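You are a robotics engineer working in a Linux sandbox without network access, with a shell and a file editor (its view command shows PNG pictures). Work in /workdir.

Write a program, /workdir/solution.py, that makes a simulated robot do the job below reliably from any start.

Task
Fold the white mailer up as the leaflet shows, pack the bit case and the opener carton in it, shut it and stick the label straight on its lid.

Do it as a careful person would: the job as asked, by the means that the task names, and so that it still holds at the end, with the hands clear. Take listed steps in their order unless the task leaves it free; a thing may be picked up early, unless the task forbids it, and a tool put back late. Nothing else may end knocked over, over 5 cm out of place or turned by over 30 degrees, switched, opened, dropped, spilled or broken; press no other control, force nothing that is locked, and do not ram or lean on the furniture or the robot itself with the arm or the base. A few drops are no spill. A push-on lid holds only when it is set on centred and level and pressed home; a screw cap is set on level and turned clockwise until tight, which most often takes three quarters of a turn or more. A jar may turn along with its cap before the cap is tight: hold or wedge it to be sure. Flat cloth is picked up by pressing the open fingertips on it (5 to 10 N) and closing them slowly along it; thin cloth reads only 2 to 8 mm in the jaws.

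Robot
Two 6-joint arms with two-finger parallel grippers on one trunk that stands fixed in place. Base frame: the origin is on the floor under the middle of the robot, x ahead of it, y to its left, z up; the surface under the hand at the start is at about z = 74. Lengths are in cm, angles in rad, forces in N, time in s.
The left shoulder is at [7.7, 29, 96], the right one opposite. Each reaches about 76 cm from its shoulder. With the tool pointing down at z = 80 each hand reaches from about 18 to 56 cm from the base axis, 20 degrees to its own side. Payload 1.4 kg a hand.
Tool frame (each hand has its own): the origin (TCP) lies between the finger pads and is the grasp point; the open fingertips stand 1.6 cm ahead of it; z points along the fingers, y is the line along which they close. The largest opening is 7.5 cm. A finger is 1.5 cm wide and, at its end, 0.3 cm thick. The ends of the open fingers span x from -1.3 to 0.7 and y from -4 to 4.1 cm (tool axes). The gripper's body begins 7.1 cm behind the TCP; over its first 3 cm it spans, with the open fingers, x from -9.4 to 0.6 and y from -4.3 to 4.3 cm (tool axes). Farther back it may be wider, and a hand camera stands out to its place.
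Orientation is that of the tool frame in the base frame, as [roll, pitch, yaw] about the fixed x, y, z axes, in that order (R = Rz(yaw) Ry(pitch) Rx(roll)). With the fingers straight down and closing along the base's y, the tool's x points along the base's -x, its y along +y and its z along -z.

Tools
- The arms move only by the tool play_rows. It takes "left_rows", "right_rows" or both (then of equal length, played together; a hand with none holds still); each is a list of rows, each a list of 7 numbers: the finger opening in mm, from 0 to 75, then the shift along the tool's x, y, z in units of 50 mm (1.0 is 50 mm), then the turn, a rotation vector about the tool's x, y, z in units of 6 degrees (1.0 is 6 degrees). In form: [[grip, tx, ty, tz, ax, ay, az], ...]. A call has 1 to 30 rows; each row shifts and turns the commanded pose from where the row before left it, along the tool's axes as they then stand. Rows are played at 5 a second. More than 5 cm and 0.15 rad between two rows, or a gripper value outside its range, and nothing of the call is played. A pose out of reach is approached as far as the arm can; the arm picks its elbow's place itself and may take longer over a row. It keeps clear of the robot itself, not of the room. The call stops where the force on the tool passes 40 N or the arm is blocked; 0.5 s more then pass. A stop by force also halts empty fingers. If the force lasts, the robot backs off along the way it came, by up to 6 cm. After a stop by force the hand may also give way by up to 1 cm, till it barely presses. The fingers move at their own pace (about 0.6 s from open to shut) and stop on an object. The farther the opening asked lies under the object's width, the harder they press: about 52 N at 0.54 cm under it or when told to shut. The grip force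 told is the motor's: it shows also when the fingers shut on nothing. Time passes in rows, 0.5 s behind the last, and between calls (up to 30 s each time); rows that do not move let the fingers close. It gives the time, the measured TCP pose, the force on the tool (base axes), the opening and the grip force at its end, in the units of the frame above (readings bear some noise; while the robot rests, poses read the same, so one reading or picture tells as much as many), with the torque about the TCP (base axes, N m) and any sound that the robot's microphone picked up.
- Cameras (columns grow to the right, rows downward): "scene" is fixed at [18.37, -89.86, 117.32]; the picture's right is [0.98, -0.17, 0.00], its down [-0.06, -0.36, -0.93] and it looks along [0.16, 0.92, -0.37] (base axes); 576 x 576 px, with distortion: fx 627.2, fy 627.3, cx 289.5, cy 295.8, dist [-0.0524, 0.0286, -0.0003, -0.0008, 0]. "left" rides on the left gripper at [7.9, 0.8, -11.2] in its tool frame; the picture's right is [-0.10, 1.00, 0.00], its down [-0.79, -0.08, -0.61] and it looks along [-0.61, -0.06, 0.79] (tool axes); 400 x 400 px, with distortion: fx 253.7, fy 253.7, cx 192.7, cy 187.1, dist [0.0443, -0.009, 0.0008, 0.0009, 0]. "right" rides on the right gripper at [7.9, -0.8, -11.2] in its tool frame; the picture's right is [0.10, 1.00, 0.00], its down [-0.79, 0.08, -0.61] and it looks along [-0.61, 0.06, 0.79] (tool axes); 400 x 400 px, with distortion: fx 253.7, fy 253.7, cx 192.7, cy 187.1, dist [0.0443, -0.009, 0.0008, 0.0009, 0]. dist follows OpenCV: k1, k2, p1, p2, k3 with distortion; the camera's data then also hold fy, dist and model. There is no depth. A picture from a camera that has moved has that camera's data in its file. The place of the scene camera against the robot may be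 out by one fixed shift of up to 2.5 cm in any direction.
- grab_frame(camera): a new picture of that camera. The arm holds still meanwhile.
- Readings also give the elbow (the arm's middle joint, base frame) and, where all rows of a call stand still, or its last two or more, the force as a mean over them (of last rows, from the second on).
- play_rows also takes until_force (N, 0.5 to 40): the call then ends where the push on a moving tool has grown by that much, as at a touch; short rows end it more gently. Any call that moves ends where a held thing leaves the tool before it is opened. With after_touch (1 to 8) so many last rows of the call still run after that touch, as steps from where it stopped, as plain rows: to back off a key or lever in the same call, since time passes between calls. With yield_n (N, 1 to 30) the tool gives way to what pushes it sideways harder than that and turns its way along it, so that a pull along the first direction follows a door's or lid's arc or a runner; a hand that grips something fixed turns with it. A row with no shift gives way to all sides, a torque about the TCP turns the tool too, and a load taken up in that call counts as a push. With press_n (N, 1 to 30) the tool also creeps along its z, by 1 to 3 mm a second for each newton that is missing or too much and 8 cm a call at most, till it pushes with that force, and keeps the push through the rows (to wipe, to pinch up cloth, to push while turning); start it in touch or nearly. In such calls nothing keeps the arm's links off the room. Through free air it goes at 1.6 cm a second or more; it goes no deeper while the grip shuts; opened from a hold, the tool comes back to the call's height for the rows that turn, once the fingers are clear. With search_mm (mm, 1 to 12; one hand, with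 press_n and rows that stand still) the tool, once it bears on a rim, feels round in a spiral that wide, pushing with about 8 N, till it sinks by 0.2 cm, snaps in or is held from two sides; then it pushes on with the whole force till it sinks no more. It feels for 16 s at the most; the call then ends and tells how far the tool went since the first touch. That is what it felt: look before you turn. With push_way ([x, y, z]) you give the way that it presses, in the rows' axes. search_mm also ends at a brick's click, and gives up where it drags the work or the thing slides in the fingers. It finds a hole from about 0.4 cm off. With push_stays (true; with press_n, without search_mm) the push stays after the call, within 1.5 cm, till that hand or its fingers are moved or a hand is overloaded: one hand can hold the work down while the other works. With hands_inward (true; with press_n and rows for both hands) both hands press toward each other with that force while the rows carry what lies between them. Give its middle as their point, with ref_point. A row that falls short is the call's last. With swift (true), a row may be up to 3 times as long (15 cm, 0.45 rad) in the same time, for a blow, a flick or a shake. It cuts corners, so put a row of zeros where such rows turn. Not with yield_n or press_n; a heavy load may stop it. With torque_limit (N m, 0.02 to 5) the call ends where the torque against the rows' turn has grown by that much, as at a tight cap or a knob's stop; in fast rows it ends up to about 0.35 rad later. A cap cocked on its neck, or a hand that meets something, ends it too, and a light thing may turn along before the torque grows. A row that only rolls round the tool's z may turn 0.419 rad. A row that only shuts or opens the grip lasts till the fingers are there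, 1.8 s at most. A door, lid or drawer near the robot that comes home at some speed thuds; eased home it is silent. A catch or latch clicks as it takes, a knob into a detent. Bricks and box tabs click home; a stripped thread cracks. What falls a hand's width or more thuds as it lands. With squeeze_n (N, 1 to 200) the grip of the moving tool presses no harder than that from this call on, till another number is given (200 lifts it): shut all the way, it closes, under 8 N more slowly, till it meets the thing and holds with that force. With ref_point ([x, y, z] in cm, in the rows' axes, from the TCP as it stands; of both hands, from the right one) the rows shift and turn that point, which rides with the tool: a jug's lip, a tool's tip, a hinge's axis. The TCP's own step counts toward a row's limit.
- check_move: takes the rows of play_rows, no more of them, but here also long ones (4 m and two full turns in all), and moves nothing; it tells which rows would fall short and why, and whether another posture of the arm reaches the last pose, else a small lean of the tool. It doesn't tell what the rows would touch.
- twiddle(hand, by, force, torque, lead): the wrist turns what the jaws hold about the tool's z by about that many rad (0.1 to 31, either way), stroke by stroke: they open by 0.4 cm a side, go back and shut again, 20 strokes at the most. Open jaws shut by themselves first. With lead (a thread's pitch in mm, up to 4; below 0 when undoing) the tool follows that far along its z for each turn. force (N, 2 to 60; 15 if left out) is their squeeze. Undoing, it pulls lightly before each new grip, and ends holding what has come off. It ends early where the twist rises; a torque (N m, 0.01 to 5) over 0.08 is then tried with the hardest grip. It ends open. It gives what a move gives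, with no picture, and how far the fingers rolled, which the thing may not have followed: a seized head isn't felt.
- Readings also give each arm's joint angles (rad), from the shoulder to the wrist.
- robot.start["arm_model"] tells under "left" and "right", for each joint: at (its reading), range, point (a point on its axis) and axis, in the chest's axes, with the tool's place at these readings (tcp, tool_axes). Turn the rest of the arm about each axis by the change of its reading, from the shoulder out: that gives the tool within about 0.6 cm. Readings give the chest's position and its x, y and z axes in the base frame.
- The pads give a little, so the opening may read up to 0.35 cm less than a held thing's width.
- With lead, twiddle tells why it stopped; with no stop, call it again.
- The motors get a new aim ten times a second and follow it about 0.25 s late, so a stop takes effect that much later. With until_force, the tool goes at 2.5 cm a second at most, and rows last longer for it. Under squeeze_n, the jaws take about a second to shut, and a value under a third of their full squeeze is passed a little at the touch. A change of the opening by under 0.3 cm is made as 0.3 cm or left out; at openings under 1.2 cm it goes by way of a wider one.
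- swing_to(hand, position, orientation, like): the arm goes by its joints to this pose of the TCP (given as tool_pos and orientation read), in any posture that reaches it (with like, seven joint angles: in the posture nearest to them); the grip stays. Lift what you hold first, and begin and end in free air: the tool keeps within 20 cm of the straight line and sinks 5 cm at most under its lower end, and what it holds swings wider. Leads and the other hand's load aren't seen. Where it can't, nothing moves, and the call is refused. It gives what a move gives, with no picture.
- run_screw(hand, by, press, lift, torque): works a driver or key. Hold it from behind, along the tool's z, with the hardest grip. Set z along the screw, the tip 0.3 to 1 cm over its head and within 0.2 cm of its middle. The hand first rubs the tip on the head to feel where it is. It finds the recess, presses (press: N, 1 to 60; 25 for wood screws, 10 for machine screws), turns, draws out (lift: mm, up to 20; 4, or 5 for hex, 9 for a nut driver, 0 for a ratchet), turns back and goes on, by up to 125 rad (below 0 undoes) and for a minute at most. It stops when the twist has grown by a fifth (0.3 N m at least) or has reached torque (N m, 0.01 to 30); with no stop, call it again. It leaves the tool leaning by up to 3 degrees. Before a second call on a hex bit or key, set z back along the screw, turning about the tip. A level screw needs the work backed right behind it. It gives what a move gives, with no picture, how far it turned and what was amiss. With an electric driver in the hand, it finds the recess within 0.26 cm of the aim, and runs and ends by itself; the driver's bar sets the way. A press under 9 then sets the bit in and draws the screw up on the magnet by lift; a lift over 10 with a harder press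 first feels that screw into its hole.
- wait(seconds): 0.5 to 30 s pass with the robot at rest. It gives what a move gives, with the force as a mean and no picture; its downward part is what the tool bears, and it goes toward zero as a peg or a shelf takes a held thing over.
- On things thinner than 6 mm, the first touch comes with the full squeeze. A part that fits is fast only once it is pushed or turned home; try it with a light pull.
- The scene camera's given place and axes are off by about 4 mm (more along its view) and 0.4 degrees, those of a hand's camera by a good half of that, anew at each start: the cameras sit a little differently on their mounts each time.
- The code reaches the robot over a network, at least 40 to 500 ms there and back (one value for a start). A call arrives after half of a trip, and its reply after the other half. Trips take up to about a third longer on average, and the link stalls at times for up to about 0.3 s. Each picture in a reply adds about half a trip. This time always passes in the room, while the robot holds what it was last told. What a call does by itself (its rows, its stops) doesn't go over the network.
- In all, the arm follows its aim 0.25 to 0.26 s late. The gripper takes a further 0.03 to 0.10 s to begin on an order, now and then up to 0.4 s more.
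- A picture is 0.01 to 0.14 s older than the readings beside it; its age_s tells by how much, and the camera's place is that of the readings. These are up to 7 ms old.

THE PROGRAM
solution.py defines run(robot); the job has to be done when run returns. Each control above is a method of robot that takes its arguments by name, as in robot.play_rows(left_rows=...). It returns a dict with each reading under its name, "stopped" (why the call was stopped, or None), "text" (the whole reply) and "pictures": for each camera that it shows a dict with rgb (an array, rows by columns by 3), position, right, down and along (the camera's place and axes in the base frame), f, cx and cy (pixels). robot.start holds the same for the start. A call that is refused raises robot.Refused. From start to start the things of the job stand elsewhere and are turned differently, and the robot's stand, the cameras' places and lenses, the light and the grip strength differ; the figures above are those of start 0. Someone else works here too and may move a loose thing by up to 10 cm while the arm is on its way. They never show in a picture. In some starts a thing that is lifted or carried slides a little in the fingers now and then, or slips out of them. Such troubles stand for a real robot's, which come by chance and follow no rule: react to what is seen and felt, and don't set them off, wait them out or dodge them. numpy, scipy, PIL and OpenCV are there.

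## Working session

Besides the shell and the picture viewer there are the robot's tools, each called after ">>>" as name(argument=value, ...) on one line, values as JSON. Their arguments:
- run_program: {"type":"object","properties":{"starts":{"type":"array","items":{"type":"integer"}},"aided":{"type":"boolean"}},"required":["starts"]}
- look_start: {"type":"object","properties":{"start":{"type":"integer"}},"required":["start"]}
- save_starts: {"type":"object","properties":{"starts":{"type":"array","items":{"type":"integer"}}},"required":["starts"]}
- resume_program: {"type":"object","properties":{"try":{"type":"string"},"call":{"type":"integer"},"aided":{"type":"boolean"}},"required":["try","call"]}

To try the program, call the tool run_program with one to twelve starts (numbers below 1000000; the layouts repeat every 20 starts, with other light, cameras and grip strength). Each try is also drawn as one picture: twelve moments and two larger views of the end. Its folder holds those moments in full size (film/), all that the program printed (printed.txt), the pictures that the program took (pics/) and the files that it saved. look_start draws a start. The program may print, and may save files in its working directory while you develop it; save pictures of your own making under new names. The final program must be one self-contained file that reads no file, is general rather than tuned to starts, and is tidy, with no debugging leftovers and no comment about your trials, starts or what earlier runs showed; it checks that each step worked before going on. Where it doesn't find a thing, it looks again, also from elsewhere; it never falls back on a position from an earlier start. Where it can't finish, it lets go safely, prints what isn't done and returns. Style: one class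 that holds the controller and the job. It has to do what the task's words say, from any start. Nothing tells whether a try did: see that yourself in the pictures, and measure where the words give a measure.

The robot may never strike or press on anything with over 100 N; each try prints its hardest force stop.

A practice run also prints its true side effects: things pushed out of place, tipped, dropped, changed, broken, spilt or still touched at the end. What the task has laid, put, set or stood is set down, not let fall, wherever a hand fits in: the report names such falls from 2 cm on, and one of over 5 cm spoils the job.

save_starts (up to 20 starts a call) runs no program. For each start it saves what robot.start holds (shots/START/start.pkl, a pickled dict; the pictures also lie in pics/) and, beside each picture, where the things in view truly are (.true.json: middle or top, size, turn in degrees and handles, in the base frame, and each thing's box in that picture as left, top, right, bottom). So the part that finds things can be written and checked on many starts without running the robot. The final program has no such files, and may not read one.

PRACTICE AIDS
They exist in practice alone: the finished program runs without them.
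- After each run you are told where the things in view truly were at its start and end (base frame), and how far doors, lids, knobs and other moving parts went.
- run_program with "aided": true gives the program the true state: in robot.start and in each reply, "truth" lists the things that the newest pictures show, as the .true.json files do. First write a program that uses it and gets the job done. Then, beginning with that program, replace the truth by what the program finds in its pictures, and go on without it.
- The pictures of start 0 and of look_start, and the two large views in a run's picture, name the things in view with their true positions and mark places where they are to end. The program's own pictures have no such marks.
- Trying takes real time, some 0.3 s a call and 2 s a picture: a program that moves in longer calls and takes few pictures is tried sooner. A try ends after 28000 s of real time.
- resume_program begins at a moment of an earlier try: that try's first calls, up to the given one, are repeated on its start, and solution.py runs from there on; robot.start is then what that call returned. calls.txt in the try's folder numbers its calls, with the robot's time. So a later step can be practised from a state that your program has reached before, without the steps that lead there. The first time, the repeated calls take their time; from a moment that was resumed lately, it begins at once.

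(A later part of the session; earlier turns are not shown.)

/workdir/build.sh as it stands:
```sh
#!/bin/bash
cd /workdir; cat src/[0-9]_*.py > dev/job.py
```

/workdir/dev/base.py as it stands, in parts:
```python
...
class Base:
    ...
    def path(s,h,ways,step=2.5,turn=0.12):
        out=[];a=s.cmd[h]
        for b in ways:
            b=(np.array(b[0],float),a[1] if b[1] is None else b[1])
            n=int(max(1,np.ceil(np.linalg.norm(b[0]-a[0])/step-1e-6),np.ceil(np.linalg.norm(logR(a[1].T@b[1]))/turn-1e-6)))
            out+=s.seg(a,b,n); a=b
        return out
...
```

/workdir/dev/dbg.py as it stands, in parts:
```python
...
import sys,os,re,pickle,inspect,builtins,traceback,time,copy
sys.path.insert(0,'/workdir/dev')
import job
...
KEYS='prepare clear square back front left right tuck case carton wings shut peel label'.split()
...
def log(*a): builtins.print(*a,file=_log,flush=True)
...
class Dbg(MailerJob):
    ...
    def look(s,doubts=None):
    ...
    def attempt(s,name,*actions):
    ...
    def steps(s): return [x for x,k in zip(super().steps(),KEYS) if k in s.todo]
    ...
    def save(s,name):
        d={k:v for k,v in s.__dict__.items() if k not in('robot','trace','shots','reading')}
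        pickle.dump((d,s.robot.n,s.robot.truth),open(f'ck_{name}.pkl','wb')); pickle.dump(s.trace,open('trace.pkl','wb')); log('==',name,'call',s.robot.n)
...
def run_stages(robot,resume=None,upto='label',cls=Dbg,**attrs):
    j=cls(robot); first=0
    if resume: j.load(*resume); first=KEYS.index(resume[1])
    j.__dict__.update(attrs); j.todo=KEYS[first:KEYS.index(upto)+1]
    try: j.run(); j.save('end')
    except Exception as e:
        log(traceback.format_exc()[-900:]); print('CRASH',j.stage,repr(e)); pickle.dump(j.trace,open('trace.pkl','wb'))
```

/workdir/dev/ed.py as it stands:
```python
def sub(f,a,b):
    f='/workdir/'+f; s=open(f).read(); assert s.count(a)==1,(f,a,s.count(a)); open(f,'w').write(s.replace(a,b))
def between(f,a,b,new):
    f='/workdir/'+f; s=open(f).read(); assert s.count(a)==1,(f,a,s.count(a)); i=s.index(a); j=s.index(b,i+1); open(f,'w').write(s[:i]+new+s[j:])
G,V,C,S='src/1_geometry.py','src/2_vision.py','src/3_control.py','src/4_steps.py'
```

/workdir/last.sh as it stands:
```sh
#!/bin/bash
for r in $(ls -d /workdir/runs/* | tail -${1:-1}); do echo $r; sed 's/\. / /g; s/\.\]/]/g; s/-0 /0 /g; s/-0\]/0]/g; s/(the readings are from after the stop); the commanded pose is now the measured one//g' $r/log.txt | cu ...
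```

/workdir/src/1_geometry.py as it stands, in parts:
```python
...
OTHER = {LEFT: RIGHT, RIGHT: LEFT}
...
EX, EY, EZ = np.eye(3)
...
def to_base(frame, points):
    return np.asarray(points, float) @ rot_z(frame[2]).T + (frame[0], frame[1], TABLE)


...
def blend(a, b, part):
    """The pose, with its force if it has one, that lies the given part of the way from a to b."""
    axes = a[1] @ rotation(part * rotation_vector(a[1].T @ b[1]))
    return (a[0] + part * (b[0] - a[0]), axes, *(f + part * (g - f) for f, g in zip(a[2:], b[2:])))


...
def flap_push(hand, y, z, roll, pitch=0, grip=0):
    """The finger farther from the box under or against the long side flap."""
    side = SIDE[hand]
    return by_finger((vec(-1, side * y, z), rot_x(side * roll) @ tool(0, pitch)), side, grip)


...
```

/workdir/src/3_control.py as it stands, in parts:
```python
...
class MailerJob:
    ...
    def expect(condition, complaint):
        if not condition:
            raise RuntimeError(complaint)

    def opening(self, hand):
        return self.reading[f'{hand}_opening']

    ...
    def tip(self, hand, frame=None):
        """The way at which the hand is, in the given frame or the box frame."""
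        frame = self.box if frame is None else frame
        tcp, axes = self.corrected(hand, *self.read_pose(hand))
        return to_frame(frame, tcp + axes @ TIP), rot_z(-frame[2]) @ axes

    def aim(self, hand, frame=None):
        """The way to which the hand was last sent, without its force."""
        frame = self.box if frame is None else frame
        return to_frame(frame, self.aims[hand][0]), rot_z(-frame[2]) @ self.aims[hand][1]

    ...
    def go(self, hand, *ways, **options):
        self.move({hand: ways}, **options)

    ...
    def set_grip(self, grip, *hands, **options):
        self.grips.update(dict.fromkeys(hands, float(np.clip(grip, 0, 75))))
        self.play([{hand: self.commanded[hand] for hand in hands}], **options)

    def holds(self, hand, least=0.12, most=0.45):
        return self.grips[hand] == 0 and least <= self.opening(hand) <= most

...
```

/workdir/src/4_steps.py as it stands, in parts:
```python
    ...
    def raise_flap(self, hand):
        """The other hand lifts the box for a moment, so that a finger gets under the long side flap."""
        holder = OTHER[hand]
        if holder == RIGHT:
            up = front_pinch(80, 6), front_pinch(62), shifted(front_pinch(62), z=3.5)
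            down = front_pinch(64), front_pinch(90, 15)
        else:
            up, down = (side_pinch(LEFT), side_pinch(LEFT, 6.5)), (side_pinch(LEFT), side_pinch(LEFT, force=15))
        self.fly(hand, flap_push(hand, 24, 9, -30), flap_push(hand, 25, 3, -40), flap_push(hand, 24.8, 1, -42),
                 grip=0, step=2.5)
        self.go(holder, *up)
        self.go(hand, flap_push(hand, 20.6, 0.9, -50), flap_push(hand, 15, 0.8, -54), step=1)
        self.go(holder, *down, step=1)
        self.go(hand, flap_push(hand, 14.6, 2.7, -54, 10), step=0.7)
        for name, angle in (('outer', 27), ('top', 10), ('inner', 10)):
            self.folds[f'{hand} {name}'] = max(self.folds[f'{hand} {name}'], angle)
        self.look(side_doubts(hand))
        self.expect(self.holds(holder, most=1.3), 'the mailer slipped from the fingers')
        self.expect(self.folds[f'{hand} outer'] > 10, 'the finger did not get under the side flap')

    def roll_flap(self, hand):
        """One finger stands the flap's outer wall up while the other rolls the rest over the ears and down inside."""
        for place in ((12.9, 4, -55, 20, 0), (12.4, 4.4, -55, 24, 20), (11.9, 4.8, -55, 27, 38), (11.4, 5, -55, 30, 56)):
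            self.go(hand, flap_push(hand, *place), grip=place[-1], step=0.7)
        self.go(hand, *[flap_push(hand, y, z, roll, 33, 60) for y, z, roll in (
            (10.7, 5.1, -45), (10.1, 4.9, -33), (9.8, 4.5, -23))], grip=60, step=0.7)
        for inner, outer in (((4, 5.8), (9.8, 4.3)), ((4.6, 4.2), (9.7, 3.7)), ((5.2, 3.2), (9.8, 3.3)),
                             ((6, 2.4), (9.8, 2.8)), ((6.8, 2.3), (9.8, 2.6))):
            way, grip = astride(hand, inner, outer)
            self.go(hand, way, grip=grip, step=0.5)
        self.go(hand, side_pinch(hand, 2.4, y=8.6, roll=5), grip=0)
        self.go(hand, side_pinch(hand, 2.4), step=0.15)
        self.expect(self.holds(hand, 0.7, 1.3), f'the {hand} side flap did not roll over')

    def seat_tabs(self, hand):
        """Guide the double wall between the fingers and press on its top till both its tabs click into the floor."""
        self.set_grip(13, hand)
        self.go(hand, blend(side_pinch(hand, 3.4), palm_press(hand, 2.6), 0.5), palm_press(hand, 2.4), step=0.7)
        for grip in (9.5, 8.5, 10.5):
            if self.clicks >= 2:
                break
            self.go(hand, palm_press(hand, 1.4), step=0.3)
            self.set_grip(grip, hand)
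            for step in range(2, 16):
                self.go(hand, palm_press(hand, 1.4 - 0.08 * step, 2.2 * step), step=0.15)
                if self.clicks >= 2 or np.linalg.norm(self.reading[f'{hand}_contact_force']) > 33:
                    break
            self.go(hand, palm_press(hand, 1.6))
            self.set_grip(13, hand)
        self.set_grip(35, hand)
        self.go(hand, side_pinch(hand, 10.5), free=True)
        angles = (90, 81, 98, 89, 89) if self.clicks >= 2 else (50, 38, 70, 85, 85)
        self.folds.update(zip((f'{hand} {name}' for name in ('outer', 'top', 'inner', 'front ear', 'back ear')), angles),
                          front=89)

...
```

>>> resume_program(try="117_start7", call=310, aided=true)

```text
start 7: the program ran to its end; ended at 507 s after 3 calls; force stops 0; side effects: swap box right side is still touched; swap box right inner is still touched; swap box left side is still touched; swap box left inner is still touched; swap box right roll is still touched; picture: runs/118_start7/film.png
truly, at the start (base frame, cm): white mailer middle [35.2, -14.4, 74.1], turned -94.0 degrees; bit case middle [37.1, 23.4, 74.9], turned -102.0 degrees; white mailer inside top [35.6, -14.4, 74.3], turned -94.0 degrees; opener carton middle [48.1, 13.2, 74.9], turned 125.0 degrees; label middle [46.0, -46.6, 81.5], turned -105.0 degrees; white mailer left inner wall middle [36.5, 5.0, 74.1], turned to 0.0 degrees (shut 90.0, open 0.0); white mailer left wall top middle [36.3, 1.6, 74.1], turned to 0.0 degrees (shut 90.0, open 0.0); white mailer left outer wall middle [36.0, -1.9, 74.1], turned to -0.0 degrees (shut 90.0, open 0.0); white mailer left front ear middle [27.6, -2.5, 74.1], turned to -0.0 degrees (shut 90.0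, open 0.0); white mailer right front ear middle [26.1, -25.2, 74.1], turned to -0.0 degrees (shut 90.0, open 0.0); white mailer right outer wall middle [34.4, -26.8, 74.1], turned to -0.0 degrees (shut 90.0, open 0.0); white mailer right wall top middle [34.1, -30.3, 74.1], turned to 0.0 degrees (shut 90.0, open 0.0); white mailer right inner wall middle [33.9, -33.7, 74.1], turned to 0.0 degrees (shut 90.0, open 0.0); white mailer front wall middle [26.7, -13.8, 74.1], turned to 0.0 degrees (shut 90.0, open 0.0); white mailer left back ear middle [44.3, -3.6, 74.1], turned to 0.0 degrees (shut 90.0, open 0.0); white mailer right back ear middle [42.8, -26.3, 74.1], turned to 0.0 degrees (shut 90.0, open 0.0)
truly, at the end (base frame, cm): white mailer middle [39.3, 17.3, 74.1], turned -88.0 degrees; bit case middle [40.9, 35.0, 74.9], turned -1.0 degrees; opener carton middle [40.8, 43.8, 74.9], turned 179.0 degrees; label middle [46.0, -46.6, 81.5], turned -105.0 degrees; white mailer right outer wall middle [39.7, 8.0, 77.3], turned to 89.9 degrees (shut 90.0, open 0.0); white mailer right inner wall middle [39.6, 8.7, 77.6], turned to 109.6 degrees (shut 90.0, open 0.0); white mailer left front ear middle [35.8, 26.2, 77.2], turned to 89.5 degrees (shut 90.0, open 0.0); white mailer left inner wall middle [38.9, 26.0, 77.5], turned to 100.3 degrees (shut 90.0, open 0.0); white mailer left outer wall middle [38.9, 26.7, 77.3], turned to 89.7 degrees (shut 90.0, open 0.0); white mailer right front ear middle [36.6, 8.2, 77.2], turned to 89.5 degrees (shut 90.0, open 0.0); white mailer left wall top middle [38.9, 26.4, 80.5], turned to 80.0 degrees (shut 90.0, open 0.0); white mailer right back ear middle [43.0, 8.5, 77.4], turned to 89.5 degrees (shut 90.0, open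 0.0); white mailer right wall top middle [39.6, 8.3, 80.6], turned to 69.4 degrees (shut 90.0, open 0.0); white mailer front wall middle [33.8, 17.1, 77.3], turned to 88.7 degrees (shut 90.0, open 0.0); white mailer back wall middle [45.0, 17.6, 77.3], turned to 83.6 degrees (shut 90.0, open 0.0); white mailer right lid wing middle [48.5, 7.2, 84.9], turned to 0.0 degrees (shut 90.0, open 0.0)
truly, parts that move: white mailer left inner wall turns from 90 (shut) to 0 (open) degrees: 0 at the start, 0 to 117.8 on the way, 100.3 at the end; white mailer left wall top turns from 90 (shut) to 0 (open) degrees: 0 at the start, 0 to 80.5 on the way, 80 at the end; white mailer left outer wall turns from 90 (shut) to 0 (open) degrees: -0 at the start, -0 to 90.4 on the way, 89.7 at the end; white mailer left front ear turns from 90 (shut) to 0 (open) degrees: -0 at the start, -36.6 to 135.3 on the way, 89.5 at the end; white mailer right front ear turns from 90 (shut) to 0 (open) degrees: -0 at the start, -36.6 to 140.9 on the way, 89.5 at the end; white mailer right outer wall turns from 90 (shut) to 0 (open) degrees: -0 at the start, -0 to 90.4 on the way, 89.9 at the end; white mailer right wall top turns from 90 (shut) to 0 (open) degrees: 0 at the start, 0 to 89.3 on the way, 69.4 at the end; white mailer right inner wall turns from 90 (shut) to 0 (open) degrees: 0 at the start, 0 to 110.4 on the way, 109.6 at the end
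scene [('right outer wall', 89.9, [39.7, 8.0, 77.3]), ('right wall top', 69.4, [39.6, 8.3, 80.6])]
left [('right outer wall', 89.9, [39.7, 8.0, 77.3]), ('right inner wall', 109.5, [39.6, 8.7, 77.6]), ('right wall top', 69.4, [39.6, 8.3, 80.6])]
right [('right outer wall', 89.9, [39.7, 8.0, 77.3]), ('right inner wall', 109.5, [39.6, 8.7, 77.6]), ('right wall top', 69.4, [39.6, 8.3, 80.6])]
```

View /workdir/tmp/v.png

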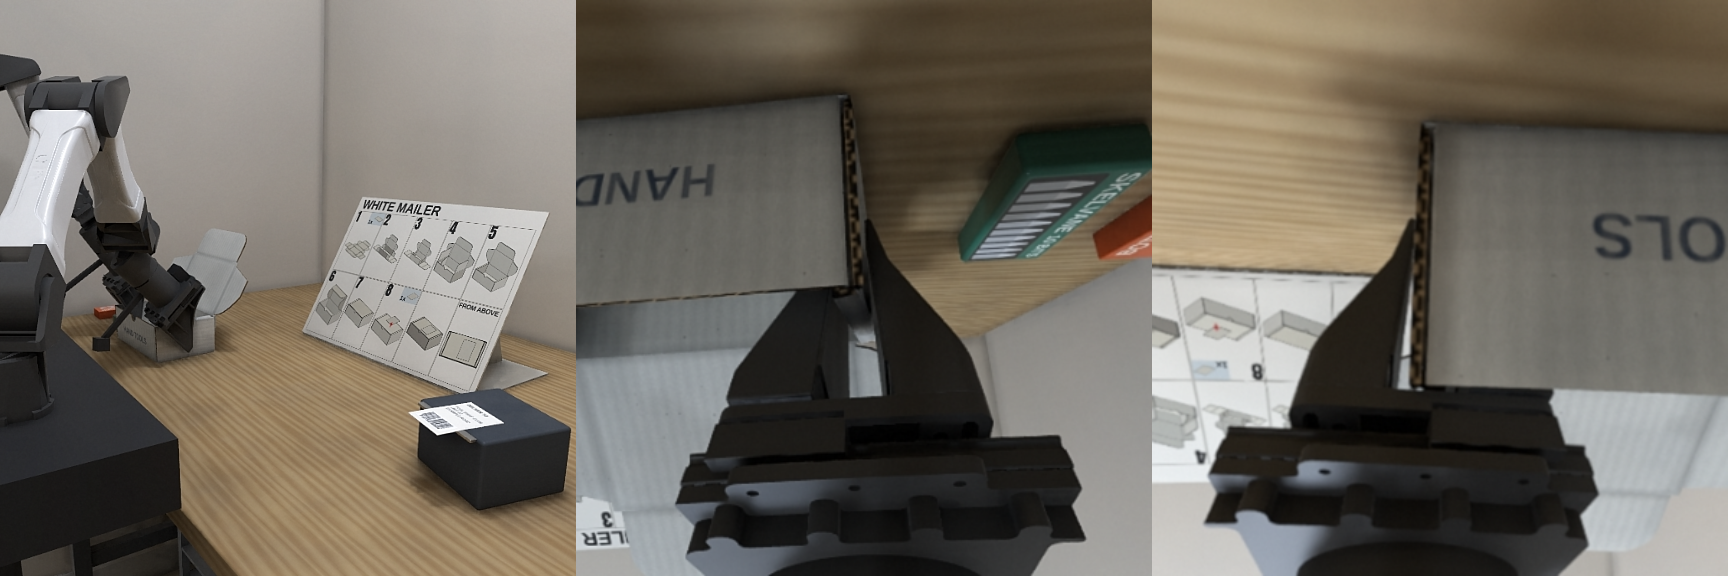

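```bash
cd /workdir/dev && python3 - <<'E'
from ed import *
between(S,"        self.go(holder, *up)\n","    def roll_flap(",'''        creased = self.folds[f'{hand} top'] + self.folds[f'{hand} inner'] > 45
        self.go(holder, *up)
        self.go(hand, flap_push(hand, 15 if creased else 20.6, 0.9, -50), step=1)
        self.go(holder, *down, step=1)
        if not creased:
            self.go(hand, flap_push(hand, 20.2, 2, -50), step=1.2)
            self.folds.update(dict.fromkeys(flap, 6))
            self.look()
            self.expect(sum(self.folds[name] for name in flap) > 7, 'the finger did not get under the side flap')
            self.go(hand, *[flap_push(hand, *place) for place in (
                (19.9, 3.6, -50), (18.2, 2.3, -52), (16.2, 1.1, -54), (15.7, 2.1, -54, 5))], step=0.8)
        self.expect(self.holds(holder, most=1.3), 'the mailer slipped from the fingers')

''')
sub(S,"        holder = OTHER[hand]\n","        holder, flap = OTHER[hand], [f'{hand} {name}' for name in ('outer', 'top', 'inner')]\n")
sub(S,"creased = self.folds[f'{hand} top'] + self.folds[f'{hand} inner'] > 45","creased = sum(self.folds[name] for name in flap) > 45")
sub(S,"        for place in ((12.9, 4, -55, 20, 0), (12.4, 4.4, -55, 24, 20), (11.9, 4.8, -55, 27, 38), (11.4, 5, -55, 30, 56)):\n",
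"        self.go(hand, flap_push(hand, 14.6, 2.9, -54, 12), flap_push(hand, 12.9, 4.2, -55, 20), step=0.8)\n        for place in ((12.4, 4.6, -55, 24, 20), (11.9, 4.9, -55, 27, 38), (11.4, 5.1, -55, 30, 56)):\n")
sub(S,"""        self.set_grip(13, hand)
        self.go(hand, blend(""","""        offset = 0.8 * (self.tip(hand)[0][1] - self.aim(hand)[0][1])
        self.box[:2] = to_base(self.box, offset * EY)[:2]
        self.set_grip(13, hand)
        self.go(hand, blend(""")
sub(S,"""            self.set_grip(grip, hand)
            for step""","""            self.set_grip(grip, hand)
            if 10 * self.opening(hand) > grip + 0.5:
                self.set_grip(10 * self.opening(hand), hand)
            for step""")
E
cd .. && ./build.sh; cat > solution.py <<E
import sys; sys.path.insert(0,'/workdir/dev')
from dbg import *
class One(Dbg):
    def complete(s,name,step,doubts):
        s.stage=KEYS[[x[0] for x in MailerJob.steps(s)].index(name)]; s.save(s.stage); return s.attempt(name,step)
def run(robot): run_stages(robot,resume=('111_start7','left'),upto='right',cls=One)
E
```

```text
(no output)
```

>>> resume_program(try="111_start7", call=201, aided=true)

```text
start 7: the program ran to its end; ended at 514 s after 110 calls; force stops 0; side effects: swap box left side is still touched; swap box left inner is still touched; picture: runs/119_start7/film.png
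truly, at the start (base frame, cm): white mailer middle [35.2, -14.4, 74.1], turned -94.0 degrees; bit case middle [37.1, 23.4, 74.9], turned -102.0 degrees; white mailer inside top [35.6, -14.4, 74.3], turned -94.0 degrees; opener carton middle [48.1, 13.2, 74.9], turned 125.0 degrees; label middle [46.0, -46.6, 81.5], turned -105.0 degrees; white mailer left inner wall middle [36.5, 5.0, 74.1], turned to 0.0 degrees (shut 90.0, open 0.0); white mailer left wall top middle [36.3, 1.6, 74.1], turned to 0.0 degrees (shut 90.0, open 0.0); white mailer left outer wall middle [36.0, -1.9, 74.1], turned to -0.0 degrees (shut 90.0, open 0.0); white mailer left front ear middle [27.6, -2.5, 74.1], turned to -0.0 degrees (shut 90.0, open 0.0); white mailer right front ear middle [26.1, -25.2, 74.1], turned to -0.0 degrees (shut 90.0, open 0.0); white mailer right outer wall middle [34.4, -26.8, 74.1], turned to -0.0 degrees (shut 90.0, open 0.0); white mailer right wall top middle [34.1, -30.3, 74.1], turned to 0.0 degrees (shut 90.0, open 0.0); white mailer right inner wall middle [33.9, -33.7, 74.1], turned to 0.0 degrees (shut 90.0, open 0.0); white mailer front wall middle [26.7, -13.8, 74.1], turned to 0.0 degrees (shut 90.0, open 0.0); white mailer left back ear middle [44.3, -3.6, 74.1], turned to 0.0 degrees (shut 90.0, open 0.0); white mailer right back ear middle [42.8, -26.3, 74.1], turned to 0.0 degrees (shut 90.0, open 0.0)
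truly, at the end (base frame, cm): white mailer middle [38.6, 16.6, 74.1], turned -91.0 degrees; bit case middle [40.9, 35.0, 74.9], turned -1.0 degrees; opener carton middle [40.8, 43.8, 74.9], turned 179.0 degrees; label middle [46.0, -46.6, 81.5], turned -105.0 degrees; white mailer left front ear middle [35.6, 25.7, 77.2], turned to 89.5 degrees (shut 90.0, open 0.0); white mailer left inner wall middle [38.7, 25.3, 77.5], turned to 100.4 degrees (shut 90.0, open 0.0); white mailer left outer wall middle [38.7, 26.0, 77.3], turned to 89.7 degrees (shut 90.0, open 0.0); white mailer left wall top middle [38.7, 25.7, 80.5], turned to 80.0 degrees (shut 90.0, open 0.0); white mailer left back ear middle [42.0, 25.6, 77.4], turned to 89.5 degrees (shut 90.0, open 0.0); white mailer front wall middle [33.1, 16.7, 77.3], turned to 88.5 degrees (shut 90.0, open 0.0); white mailer back wall middle [44.3, 16.6, 77.3], turned to 84.4 degrees (shut 90.0, open 0.0); white mailer left lid wing middle [47.0, 27.0, 85.2], turned to 10.9 degrees (shut 90.0, open 0.0); white mailer lid middle [47.2, 16.5, 85.0], turned to -24.6 degrees (shut 90.0, open 0.0); white mailer right lid wing middle [47.1, 6.0, 85.0], turned to 0.0 degrees (shut 90.0, open 0.0); white mailer right wall top middle [38.5, 7.6, 80.5], turned to 80.0 degrees (shut 90.0, open 0.0); white mailer right inner wall middle [38.5, 8.0, 77.5], turned to 99.3 degrees (shut 90.0, open 0.0)
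truly, parts that move: white mailer left inner wall turns from 90 (shut) to 0 (open) degrees: 0 at the start, 0 to 118.6 on the way, 100.4 at the end; white mailer left wall top turns from 90 (shut) to 0 (open) degrees: 0 at the start, 0 to 89 on the way, 80 at the end; white mailer left outer wall turns from 90 (shut) to 0 (open) degrees: -0 at the start, -0 to 90.4 on the way, 89.7 at the end; white mailer left front ear turns from 90 (shut) to 0 (open) degrees: -0 at the start, -36.6 to 139.5 on the way, 89.5 at the end; white mailer right front ear turns from 90 (shut) to 0 (open) degrees: -0 at the start, -36.6 to 143.9 on the way, 89.5 at the end; white mailer right outer wall turns from 90 (shut) to 0 (open) degrees: -0 at the start, -0 to 90.4 on the way, 89.6 at the end; white mailer right wall top turns from 90 (shut) to 0 (open) degrees: 0 at the start, 0 to 92.9 on the way, 80 at the end; white mailer right inner wall turns from 90 (shut) to 0 (open) degrees: 0 at the start, 0 to 109.1 on the way, 99.3 at the end
```

```bash
cd /workdir && W=150 ./last.sh 1 | grep -v "fold_ears\|hold_by\|fold_side:[0-9]* [LR]" | cut -d' ' -f1,3- | sed 's/:1[0-9]*//'
```

```text
/workdir/runs/119_start7
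== call 201
207 fold_side [40.1 3.3 8.9] back88 w0.03 264/314 ERR [0.1 0 -0.1] Rbe+4
219 fold_side [40.1 3.3 8.8] back82 lid-25 Lfe88 Lbe84 w0.03 275/335 ERR [0.1 0 -0.2] Lfe+7
220 raise_flap L[-1.2 25.1 1.1] e[-0.2 0.3 0.1] F[-2 -1 2] o0.0 
221 raise_flap R[-7.2 -4.7 6.3] e[-0.3 -0.2 -0.2] F[-1 0 -5] o0.22 | front 62 Rfe -29 box[-0.4 -0.7 -1 ]t3
222 raise_flap L[-1 20.8 0.9] e[0 0.2 0 ] F[-1 -1 2] o0.0 | box[-0.4 -0.7 -1.2]t3
223 raise_flap R[-5.5 -4.6 3.1] e[-0.1 -0.1 -0.2] F[-3 -5 18] o0.22 | front 90 Louter 4 Ltop 4 Linner 3 box[ 0.1 -0.4 -1 ]
224 raise_flap L[-0.7 20.7 1.5] e[0.3 0.5 -0.5] F[2 6 -1] o0.0 | Ltop 6 Linner 6
227 raise_flap [40.2 2.9 8.2] Rfe-30 w0.01 206/234 ERR [-0.1 0 0.3] Lfe+7
228 raise_flap L[-0.8 15.9 2 ] e[0.2 0.2 -0.1] F[3 2 -2] o0.0 | Louter 15 Ltop 18 Linner 18 box[ 0.1 -0.1 -0.5]
229 roll_flap L[-1 13 3.9] e[0 0.1 -0.3] F[3 -1 -7] o0.0 | Lfe 86 Louter 44 Ltop 7 Linner 8
230 roll_flap L[-1.1 12.1 5 ] e[-0.1 0.2 -0.4] F[3 2 -4] o2.0 | Lfe 88 Louter 69
231 roll_flap L[-1.1 11 6.4] e[-0.1 0.2 -0.1] F[1 3 0] o3.77 | Lbe 88 Louter 83
232 roll_flap L[-1.2 9.9 7.4] e[-0.2 0.1 0 ] F[1 1 -3] o5.59 | Lfe 90 Lbe 90 Louter 90 Ltop 10
233 roll_flap L[-0.8 6.9 6.1] e[0.2 -0.1 0.4] F[-3 4 3] o5.99 | Ltop 63 Linner 24
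234 roll_flap L[-0.7 6.6 5.5] e[0.3 -0.3 0.5] F[-2 3 3] o5.99 | Ltop 65 Linner 34
235 roll_flap L[-0.6 6.6 4.4] e[0.4 -0.5 0.4] F[-2 3 4] o5.11 | back 82 Ltop 77 Linner 42
236 roll_flap L[-0.5 7 3.6] e[0.5 -0.5 0.4] F[0 2 2] o4.7 | Ltop 83 Linner 50
237 roll_flap L[-0.7 7.4 2.9] e[0.3 -0.5 0.3] F[0 2 2] o3.81 | Ltop 87 Linner 60
238 roll_flap L[-0.6 8 2.7] e[0.4 -0.3 0.3] F[1 -2 0] o3.15 | back 84 Ltop 89 Linner 68
239 roll_flap L[-0.7 8.5 2.7] e[0.3 -0.1 0.3] F[-1 4 5] o0.93 | Ltop 66 Linner 114
240 roll_flap L[-0.5 8.7 2.7] e[0.5 -0.3 0.3] F[1 -6 2] o0.81 | Ltop 61 Linner 119
241 seat_tabs L[-0.7 9 2.6] e[0.3 -0.3 0.2] F[0 -2 2] o1.33 | Ltop 69 Linner 108 box[ 0.2  0.1 -1 ]
242 seat_tabs L[2.7 8.8 2.5] e[-0.3 -0.2 0.1] F[-1 -3 0] o1.41 | Linner 106
243 seat_tabs L[3.1 8.8 1.7] e[0.1 -0.2 0.3] F[-1 -1 3] o1.26 
244 seat_tabs L[3.1 8.9 1.7] e[0.1 -0.1 0.3] F[-2 3 3] o0.93 | Linner 110
245 seat_tabs L[3.1 8.9 1.4] e[0.1 -0.1 0.1] F[-2 2 10] o0.93 | Ltop 80 Linner 100 heard: click, click
246 seat_tabs L[3 8.8 1.6] e[0 -0.2 0 ] F[3 -1 -5] o0.93 
247 seat_tabs L[3 9 1.6] e[0 0 0] F[2 -1 -2] o1.33 
248 seat_tabs L[3 9 1.6] e[0 0 0] F[2 -2 -3] o3.55 
249 seat_tabs L[-1 9 10.2] e[0 0 -0.3] F[1 -1 -2] o3.55 
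253 fold_side [40.4 2.9 7.7] back86 w0.04 208/255 ERR [0 -0.1 0 ] 
== call 253
264 fold_side [37.9 16.9 0.3] w0.02 242/292 ERR [0 -0.1 0 ] 
276 fold_side [38.1 16.5 0.2] w0.02 211/279 ERR [0 -0.5 -0.1] 
277 raise_flap R[-1 -25 1] e[0 -0.2 0 ] F[-3 0 3] o0.0 | box[0   0.5  0.1]
278 raise_flap L[-1.1 9.1 6.3] e[-0.1 0.1 -0.2] F[1 -1 -4] o0.85 | box[-0.1  0.4  0.1]t1
279 raise_flap R[-0.9 -20.6 1.2] e[0.1 0 0.3] F[0 -1 2] o0.0 | box[-0.1  0.4  0.1]t1
280 raise_flap L[-1.1 8.9 2.9] e[-0.1 -0.1 -0.1] F[-6 1 22] o0.85 | Router 7 Rtop 4 Rinner 4 box[ 0.2  0.3 -0.4]
281 raise_flap R[-0.8 -20.4 2 ] e[0.2 -0.2 0 ] F[0 -2 -3] o0.0 | Router 9 Rtop 6 Rinner 5
284 raise_flap [38.1 16.2 -0.2] lid-25 Router9 w0.01 115/127 ERR [-0.1 -0.6 0 ] 
285 raise_flap R[-0.7 -15.8 2.1] e[0.3 -0.1 0 ] F[3 0 -2] o0.0 | Router 15 Rtop 18 Rinner 16 box[0.2 0.7 0.5]
286 roll_flap R[-1 -13.3 3.8] e[0 -0.4 -0.4] F[1 -1 -1] o0.0 | Rfe 85 Router 39 Rtop 9 Rinner 8 box[0.2 0.9 0.5]
287 roll_flap R[-1.1 -12.2 4.8] e[-0.1 -0.3 -0.6] F[-1 -2 -2] o2.0 | Rfe 87 Router 62 Rtop 6 Rinner 6 box[0.2 0.9 0.5]t1
288 roll_flap R[-0.9 -11 6 ] e[0.1 -0.2 -0.4] F[3 1 -2] o3.77 | Router 79
289 roll_flap R[-0.9 -9.9 7.4] e[0.1 -0.1 0 ] F[1 -1 0] o5.59 | Rfe 89 Router 87 Rtop 9
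290 roll_flap R[-0.7 -7 6.2] e[0.3 0 0.6] F[-3 -5 3] o5.96 | Rbe 90 Router 90 Rtop 63 Rinner 18
291 roll_flap R[-0.6 -6.7 5.7] e[0.4 0.2 0.6] F[-3 -5 3] o5.99 | Rtop 77
292 roll_flap R[-0.6 -6.6 4.6] e[0.4 0.6 0.7] F[-3 -5 3] o5.07 | Rtop 92 Rinner 23
293 roll_flap R[-0.4 -6.5 4.1] e[0.6 1 0.8] F[-3 -4 4] o4.59 | Rinner 33
294 roll_flap R[-0.5 -7 3.4] e[0.5 0.9 0.8] F[-3 -4 3] o3.77 | Rinner 51
295 roll_flap R[-0.4 -7.5 3 ] e[0.6 0.8 0.5] F[3 6 1] o3.0 | Rinner 63
296 roll_flap R[-0.5 -7.9 3 ] e[0.5 0.7 0.6] F[1 3 2] o0.89 | Rtop 75 Rinner 105
297 roll_flap R[-0.5 -8.3 3 ] e[0.5 0.7 0.6] F[6 11 0] o0.89 | Rtop 72 Rinner 108 box[ 0.2  0.7 -0.2]
298 seat_tabs R[-0.6 -8.8 3 ] e[0.4 0.8 0.6] F[0 0 0] o1.29 | Rtop 70 box[ 0.2  0.2 -0.2]
299 seat_tabs R[2.9 -8.9 3 ] e[-0.1 0.1 0.6] F[0 0 2] o1.29 
300 seat_tabs R[3 -8.9 1.8] e[0 0.1 0.4] F[-2 -3 2] o1.29 
301 seat_tabs R[3 -8.8 1.9] e[0 0 0] F[0 1 -1] o1.0 | Rtop 75 Rinner 104 !! stopped in row 1 (right hand): the held thing left the tool; th
302 seat_tabs R[2.8 -8.9 1.1] e[-0.2 0.1 -0.1] F[1 -1 6] o0.96 | Rtop 80 Rinner 100
303 seat_tabs R[2.7 -8.9 1 ] e[-0.3 0.1 -0.2] F[-1 -2 11] o0.96  heard: click, click
304 seat_tabs R[2.8 -8.8 1.3] e[-0.2 0.2 -0.3] F[3 5 -2] o0.96 
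305 seat_tabs R[2.7 -8.8 1.3] e[-0.3 0.2 -0.3] F[-1 -1 1] o1.29 
306 seat_tabs R[2.7 -8.8 1.3] e[-0.3 0.2 -0.3] F[0 -1 0] o3.48 
307 seat_tabs R[-0.9 -9.4 10.3] e[0.1 -0.4 -0.2] F[1 -1 -2] o3.48 
311 fold_side [38.5 16.6 -0.5] lid-30 w0.02 179/223 ERR [0.1 -0.2 -0.1] lid-5
== call 311
```

```bash
cd /workdir && cat > solution.py <<E
import sys; sys.path.insert(0,'/workdir/dev')
from dbg import run_stages
def run(robot): run_stages(robot)
E
cat > sum.sh <<'E'
#!/bin/bash
# sum.sh RUN : stages, failures and label result for every start of a run
for d in /workdir/runs/$1_start*; do echo "## ${d##*/}: $(grep '^==' $d/log.txt | awk '{printf "%s:%s ",$2,$4}')"; grep -h '^!!!!\|^LABEL\|^HOLD\|leant\|thud\|Traceback' $d/log.txt | cut -c1-${W:-190} | head -${N:-12}; done
E
chmod +x sum.sh
```

```text
(no output)
```

>>> run_program(starts=[13,14,9,10], aided=true)

```text
start 13: the program ran to its end; ended at 843 s after 551 calls; force stops 0; side effects: none; picture: runs/120_start13/film.png
truly, at the start (base frame, cm): white mailer middle [29.1, -16.5, 74.1], turned -91.0 degrees; bit case middle [28.8, 18.5, 74.9], turned -10.0 degrees; white mailer inside top [29.5, -16.5, 74.3], turned -91.0 degrees; opener carton middle [45.7, 14.4, 74.9], turned 13.0 degrees; label middle [41.2, -51.6, 81.5], turned -70.0 degrees; white mailer left inner wall middle [29.3, 2.9, 74.1], turned to 0.0 degrees (shut 90.0, open 0.0); white mailer left wall top middle [29.3, -0.5, 74.1], turned to 0.0 degrees (shut 90.0, open 0.0); white mailer left outer wall middle [29.2, -4.0, 74.1], turned to -0.0 degrees (shut 90.0, open 0.0); white mailer left front ear middle [20.8, -5.0, 74.1], turned to -0.0 degrees (shut 90.0, open 0.0); white mailer left back ear middle [37.6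, -5.2, 74.1], turned to 0.0 degrees (shut 90.0, open 0.0); white mailer right outer wall middle [28.9, -29.0, 74.1], turned to -0.0 degrees (shut 90.0, open 0.0); white mailer right back ear middle [37.3, -28.0, 74.1], turned to 0.0 degrees (shut 90.0, open 0.0); white mailer right wall top middle [28.9, -32.5, 74.1], turned to 0.0 degrees (shut 90.0, open 0.0); white mailer back wall middle [37.6, -16.6, 74.1], turned to -0.0 degrees (shut 90.0, open 0.0); white mailer right front ear middle [20.5, -27.8, 74.1], turned to -0.0 degrees (shut 90.0, open 0.0); white mailer front wall middle [20.6, -16.4, 74.1], turned to 0.0 degrees (shut 90.0, open 0.0)
truly, at the end (base frame, cm): white mailer middle [44.0, 13.2, 74.1], turned -60.0 degrees; bit case middle [42.9, 13.0, 75.2], turned -58.0 degrees; opener carton middle [42.7, 14.2, 77.1], turned -56.0 degrees; label middle [41.2, -51.6, 81.5], turned -70.0 degrees; white mailer right wall top middle [48.5, 5.4, 80.5], turned to 80.4 degrees (shut 90.0, open 0.0); white mailer right lid wing middle [47.8, 6.0, 81.6], turned to 92.0 degrees (shut 90.0, open 0.0); white mailer right outer wall middle [48.7, 5.2, 77.3], turned to 89.6 degrees (shut 90.0, open 0.0); white mailer right front ear middle [46.0, 4.0, 77.1], turned to 89.5 degrees (shut 90.0, open 0.0); white mailer right inner wall middle [48.3, 5.8, 77.5], turned to 98.9 degrees (shut 90.0, open 0.0); white mailer leaflet middle [70.8, -7.2, 87.3], turned -85.0 degrees; white mailer left lid wing middle [39.5, 20.1, 81.6], turned to 89.0 degrees (shut 90.0, open 0.0); white mailer left wall top middle [39.4, 21.0, 80.5], turned to 76.7 degrees (shut 90.0, open 0.0); white mailer tuck flap middle [38.8, 10.2, 85.6], turned to 52.0 degrees (shut 90.0, open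 0.0); white mailer lid middle [44.8, 13.7, 83.5], turned to 53.7 degrees (shut 90.0, open 0.0); white mailer left outer wall middle [39.2, 21.3, 77.3], turned to 89.7 degrees (shut 90.0, open 0.0); white mailer left inner wall middle [39.6, 20.7, 77.5], turned to 102.5 degrees (shut 90.0, open 0.0)
truly, parts that move: white mailer left inner wall turns from 90 (shut) to 0 (open) degrees: 0 at the start, 0 to 119.6 on the way, 102.5 at the end; white mailer left wall top turns from 90 (shut) to 0 (open) degrees: 0 at the start, 0 to 80.3 on the way, 76.7 at the end; white mailer left outer wall turns from 90 (shut) to 0 (open) degrees: -0 at the start, -0.1 to 90.4 on the way, 89.7 at the end; white mailer left front ear turns from 90 (shut) to 0 (open) degrees: -0 at the start, -64.4 to 141.5 on the way, 89.5 at the end; white mailer left back ear turns from 90 (shut) to 0 (open) degrees: 0 at the start, -75.8 to 145.6 on the way, 89.5 at the end; white mailer right outer wall turns from 90 (shut) to 0 (open) degrees: -0 at the start, -0 to 90.4 on the way, 89.6 at the end; white mailer right back ear turns from 90 (shut) to 0 (open) degrees: 0 at the start, -75.8 to 147.5 on the way, 89.5 at the end; white mailer right wall top turns from 90 (shut) to 0 (open) degrees: 0 at the start, 0 to 89.2 on the way, 80.4 at the end
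Trying to shut the lid: the lid does not stay shut.
Trying to shut the lid: the lid does not stay shut.
Trying to shut the lid: the lid does not stay shut.
Trying to shut the lid: the lid does not stay shut.
Trying to shut the lid: the lid does not stay shut.
Trying to shut the lid: the lid does not stay shut.
Not done: shut the lid, peel the label, stick the label on.

start 14: the program ran to its end; ended at 766 s after 461 calls; force stops 0; side effects: none; picture: runs/120_start14/film.png
truly, at the start (base frame, cm): white mailer middle [27.5, -1.0, 74.1], turned -116.0 degrees; bit case middle [28.3, 39.4, 74.9], turned 137.0 degrees; white mailer inside top [27.8, -1.2, 74.3], turned -116.0 degrees; opener carton middle [44.0, 27.6, 74.9], turned 78.0 degrees; label middle [41.6, -29.0, 81.5], turned -100.0 degrees; white mailer left inner wall middle [36.0, 16.5, 74.1], turned to 0.0 degrees (shut 90.0, open 0.0); white mailer left wall top middle [34.5, 13.4, 74.1], turned to 0.0 degrees (shut 90.0, open 0.0); white mailer left front ear middle [24.9, 12.9, 74.1], turned to -0.0 degrees (shut 90.0, open 0.0); white mailer left outer wall middle [32.9, 10.3, 74.1], turned to -0.0 degrees (shut 90.0, open 0.0); white mailer right outer wall middle [22.0, -12.2, 74.1], turned to -0.0 degrees (shut 90.0, open 0.0); white mailer back wall middle [35.2, -4.7, 74.1], turned to -0.0 degrees (shut 90.0, open 0.0); white mailer right back ear middle [30.1, -14.9, 74.1], turned to 0.0 degrees (shut 90.0, open 0.0); white mailer front wall middle [19.8, 2.7, 74.1], turned to 0.0 degrees (shut 90.0, open 0.0); white mailer right wall top middle [20.5, -15.4, 74.1], turned to 0.0 degrees (shut 90.0, open 0.0); white mailer left back ear middle [40.0, 5.6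, 74.1], turned to 0.0 degrees (shut 90.0, open 0.0); white mailer right inner wall middle [19.0, -18.4, 74.1], turned to 0.0 degrees (shut 90.0, open 0.0)
truly, at the end (base frame, cm): white mailer middle [40.5, 9.1, 74.1], turned -82.0 degrees; bit case middle [28.3, 39.4, 74.9], turned 137.0 degrees; opener carton middle [48.1, 35.3, 74.9], turned -1.0 degrees; label middle [41.6, -29.0, 81.5], turned -100.0 degrees; label feeder middle [45.8, -29.8, 77.7], turned -100.0 degrees; white mailer left wall top middle [39.3, 18.0, 80.5], turned to 80.5 degrees (shut 90.0, open 0.0); white mailer left outer wall middle [39.2, 18.3, 77.3], turned to 89.6 degrees (shut 90.0, open 0.0); white mailer left lid wing middle [47.6, 20.6, 85.1], turned to 9.2 degrees (shut 90.0, open 0.0); white mailer left inner wall middle [39.3, 17.6, 77.5], turned to 98.8 degrees (shut 90.0, open 0.0); white mailer left back ear middle [42.6, 18.5, 77.4], turned to 89.4 degrees (shut 90.0, open 0.0); white mailer right lid wing middle [50.8, -0.1, 84.9], turned to 0.0 degrees (shut 90.0, open 0.0); white mailer right wall top middle [41.8, 0.1, 80.5], turned to 80.1 degrees (shut 90.0, open 0.0); white mailer right outer wall middle [41.8, -0.2, 77.3], turned to 89.6 degrees (shut 90.0, open 0.0); white mailer right inner wall middle [41.7, 0.5, 77.5], turned to 99.1 degrees (shut 90.0, open 0.0); white mailer front wall middle [35.1, 8.3, 77.3], turned to 88.8 degrees (shut 90.0, open 0.0); white mailer leaflet middle [70.6, -7.9, 87.3], turned -99.0 degrees
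truly, parts that move: white mailer left inner wall turns from 90 (shut) to 0 (open) degrees: 0 at the start, 0 to 118.5 on the way, 98.8 at the end; white mailer left wall top turns from 90 (shut) to 0 (open) degrees: 0 at the start, 0 to 82.3 on the way, 80.5 at the end; white mailer left front ear turns from 90 (shut) to 0 (open) degrees: -0 at the start, -69.3 to 141.2 on the way, 89.5 at the end; white mailer left outer wall turns from 90 (shut) to 0 (open) degrees: -0 at the start, -0 to 90.4 on the way, 89.6 at the end; white mailer right outer wall turns from 90 (shut) to 0 (open) degrees: -0 at the start, -0 to 90.4 on the way, 89.6 at the end; white mailer back wall turns from 90 (shut) to 0 (open) degrees: -0 at the start, -0 to 160.5 on the way, 83.3 at the end; white mailer right back ear turns from 90 (shut) to 0 (open) degrees: 0 at the start, -71 to 148.8 on the way, 89.4 at the end; white mailer front wall turns from 90 (shut) to 0 (open) degrees: 0 at the start, 0 to 158.3 on the way, 88.8 at the end
Trying to pack the bit case: the bit case has moved.
Trying to pack the bit case: the bit case has moved.
Trying to pack the bit case: the bit case has moved.
Trying to pack the bit case: the bit case has moved.
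Trying to pack the bit case: the bit case has moved.
Trying to pack the bit case: the bit case has moved.
Not done: pack the bit case, pack the opener carton, fold the wings, shut the lid, peel the label, stick the label on.

start 9: the program ran to its end; ended at 752 s after 487 calls; force stops 0; side effects: none; picture: runs/120_start9/film.png
truly, at the start (base frame, cm): white mailer middle [33.1, -10.9, 74.1], turned -72.0 degrees; bit case middle [36.1, 20.3, 74.9], turned 162.0 degrees; white mailer inside top [33.5, -10.7, 74.3], turned -72.0 degrees; opener carton middle [46.6, 31.9, 74.9], turned 83.0 degrees; label middle [41.4, -47.6, 81.5], turned -55.0 degrees; white mailer left inner wall middle [27.1, 7.6, 74.1], turned to 0.0 degrees (shut 90.0, open 0.0); white mailer left wall top middle [28.1, 4.3, 74.1], turned to 0.0 degrees (shut 90.0, open 0.0); white mailer left outer wall middle [29.2, 1.0, 74.1], turned to -0.0 degrees (shut 90.0, open 0.0); white mailer right outer wall middle [37.1, -22.7, 74.1], turned to -0.0 degrees (shut 90.0, open 0.0); white mailer right back ear middle [44.7, -19.0, 74.1], turned to 0.0 degrees (shut 90.0, open 0.0); white mailer right wall top middle [38.2, -26.0, 74.1], turned to 0.0 degrees (shut 90.0, open 0.0); white mailer left front ear middle [21.6, -2.7, 74.1], turned to -0.0 degrees (shut 90.0, open 0.0); white mailer back wall middle [41.3, -8.2, 74.1], turned to -0.0 degrees (shut 90.0, open 0.0); white mailer right front ear middle [28.7, -24.3, 74.1], turned to -0.0 degrees (shut 90.0, open 0.0); white mailer front wall middle [25.1, -13.5, 74.1], turned to 0.0 degrees (shut 90.0, open 0.0); white mailer left back ear middle [37.6, 2.6, 74.1], turned to 0.0 degrees (shut 90.0, open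 0.0)
truly, at the end (base frame, cm): white mailer middle [39.0, 10.0, 74.1], turned -78.0 degrees; label middle [39.6, 8.3, 80.4], turned -80.0 degrees; white mailer right wall top middle [40.8, 1.2, 80.5], turned to 80.3 degrees (shut 90.0, open 0.0); white mailer left wall top middle [37.2, 18.8, 80.5], turned to 79.9 degrees (shut 90.0, open 0.0); white mailer right outer wall middle [40.9, 0.8, 77.3], turned to 89.7 degrees (shut 90.0, open 0.0); white mailer left outer wall middle [37.1, 19.1, 77.3], turned to 89.6 degrees (shut 90.0, open 0.0); white mailer right inner wall middle [40.7, 1.5, 77.5], turned to 99.6 degrees (shut 90.0, open 0.0); white mailer left front ear middle [34.2, 18.2, 77.2], turned to 89.5 degrees (shut 90.0, open 0.0); white mailer left inner wall middle [37.2, 18.4, 77.5], turned to 99.3 degrees (shut 90.0, open 0.0); white mailer left lid wing middle [37.5, 17.8, 77.9], turned to 95.8 degrees (shut 90.0, open 0.0); white mailer lid middle [39.0, 10.0, 80.2], turned to 91.3 degrees (shut 90.0, open 0.0); white mailer front wall middle [33.6, 8.9, 77.3], turned to 89.1 degrees (shut 90.0, open 0.0); white mailer tuck flap middle [33.9, 8.9, 77.2], turned to 88.3 degrees (shut 90.0, open 0.0); white mailer back wall middle [44.2, 11.1, 77.3], turned to 91.2 degrees (shut 90.0, open 0.0); white mailer leaflet middle [75.7, -20.8, 87.3], turned -85.0 degrees; label feeder middle [44.9, -45.1, 77.7], turned -55.0 degrees
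truly, parts that move: white mailer left inner wall turns from 90 (shut) to 0 (open) degrees: 0 at the start, 0 to 118.8 on the way, 99.3 at the end; white mailer left wall top turns from 90 (shut) to 0 (open) degrees: 0 at the start, 0 to 81.8 on the way, 79.9 at the end; white mailer left outer wall turns from 90 (shut) to 0 (open) degrees: -0 at the start, -0 to 90.4 on the way, 89.6 at the end; white mailer right outer wall turns from 90 (shut) to 0 (open) degrees: -0 at the start, -0 to 90.4 on the way, 89.7 at the end; white mailer right back ear turns from 90 (shut) to 0 (open) degrees: 0 at the start, -73.4 to 147.6 on the way, 89.5 at the end; white mailer right wall top turns from 90 (shut) to 0 (open) degrees: 0 at the start, 0 to 89.2 on the way, 80.3 at the end; white mailer left front ear turns from 90 (shut) to 0 (open) degrees: -0 at the start, -67.7 to 142.5 on the way, 89.5 at the end; white mailer back wall turns from 90 (shut) to 0 (open) degrees: -0 at the start, -0 to 161.2 on the way, 91.2 at the end
Trying to make room: the bit case has moved.

start 10: the program ran to its end; ended at 829 s after 429 calls; force stops 0; side effects: none; picture: runs/120_start10/film.png
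truly, at the start (base frame, cm): white mailer middle [27.8, -0.1, 74.1], turned -93.0 degrees; bit case middle [35.4, 36.3, 74.9], turned 27.0 degrees; white mailer inside top [28.2, -0.1, 74.3], turned -93.0 degrees; opener carton middle [41.3, 25.1, 74.9], turned -177.0 degrees; label middle [36.3, -41.9, 81.5], turned -75.0 degrees; white mailer right back ear middle [35.7, -11.9, 74.1], turned to 0.0 degrees (shut 90.0, open 0.0); white mailer right outer wall middle [27.2, -12.6, 74.1], turned to -0.0 degrees (shut 90.0, open 0.0); white mailer left inner wall middle [28.8, 19.3, 74.1], turned to 0.0 degrees (shut 90.0, open 0.0); white mailer right wall top middle [27.1, -16.1, 74.1], turned to 0.0 degrees (shut 90.0, open 0.0); white mailer left wall top middle [28.6, 15.9, 74.1], turned to 0.0 degrees (shut 90.0, open 0.0); white mailer left back ear middle [36.8, 10.8, 74.1], turned to 0.0 degrees (shut 90.0, open 0.0); white mailer left outer wall middle [28.4, 12.4, 74.1], turned to -0.0 degrees (shut 90.0, open 0.0); white mailer right inner wall middle [26.9, -19.5, 74.1], turned to 0.0 degrees (shut 90.0, open 0.0); white mailer back wall middle [36.4, -0.5, 74.1], turned to -0.0 degrees (shut 90.0, open 0.0); white mailer right lid wing middle [44.3, -11.4, 74.1], turned to 0.0 degrees (shut 90.0, open 0.0); white mailer right front ear middle [18.9, -11.1, 74.1], turned to -0.0 degrees (shut 90.0, open 0.0)
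truly, at the end (base frame, cm): label middle [39.1, 8.7, 80.4], turned -79.0 degrees; white mailer left wall top middle [36.8, 19.5, 80.5], turned to 76.6 degrees (shut 90.0, open 0.0); white mailer right wall top middle [40.6, 1.9, 80.5], turned to 80.9 degrees (shut 90.0, open 0.0); white mailer left outer wall middle [36.7, 19.9, 77.3], turned to 89.7 degrees (shut 90.0, open 0.0); white mailer right outer wall middle [40.6, 1.6, 77.3], turned to 89.6 degrees (shut 90.0, open 0.0); white mailer left front ear middle [33.7, 18.9, 77.2], turned to 89.5 degrees (shut 90.0, open 0.0); white mailer left inner wall middle [36.9, 19.2, 77.5], turned to 102.6 degrees (shut 90.0, open 0.0); white mailer left lid wing middle [37.1, 18.8, 77.9], turned to 89.1 degrees (shut 90.0, open 0.0); white mailer right front ear middle [37.5, 1.3, 77.2], turned to 89.5 degrees (shut 90.0, open 0.0); white mailer right inner wall middle [40.5, 2.3, 77.5], turned to 98.3 degrees (shut 90.0, open 0.0); white mailer right lid wing middle [40.5, 2.8, 77.9], turned to 90.9 degrees (shut 90.0, open 0.0); white mailer lid middle [38.7, 10.7, 80.2], turned to 91.3 degrees (shut 90.0, open 0.0); white mailer tuck flap middle [33.6, 9.6, 77.2], turned to 88.3 degrees (shut 90.0, open 0.0); white mailer front wall middle [33.3, 9.6, 77.3], turned to 88.2 degrees (shut 90.0, open 0.0); white mailer back wall middle [43.9, 11.8, 77.3], turned to 91.2 degrees (shut 90.0, open 0.0); white mailer leaflet middle [72.1, -2.8, 87.3], turned -97.0 degrees
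truly, parts that move: white mailer right back ear turns from 90 (shut) to 0 (open) degrees: 0 at the start, -74.9 to 145.6 on the way, 89.5 at the end; white mailer right outer wall turns from 90 (shut) to 0 (open) degrees: -0 at the start, -0 to 90.4 on the way, 89.6 at the end; white mailer left inner wall turns from 90 (shut) to 0 (open) degrees: 0 at the start, 0 to 119 on the way, 102.6 at the end; white mailer right wall top turns from 90 (shut) to 0 (open) degrees: 0 at the start, 0 to 88.6 on the way, 80.9 at the end; white mailer left wall top turns from 90 (shut) to 0 (open) degrees: 0 at the start, 0 to 80.5 on the way, 76.6 at the end; white mailer left back ear turns from 90 (shut) to 0 (open) degrees: 0 at the start, -74.9 to 142.6 on the way, 89.5 at the end; white mailer left outer wall turns from 90 (shut) to 0 (open) degrees: -0 at the start, -0 to 90.4 on the way, 89.7 at the end; white mailer right inner wall turns from 90 (shut) to 0 (open) degrees: 0 at the start, 0 to 110.4 on the way, 98.3 at the end
```

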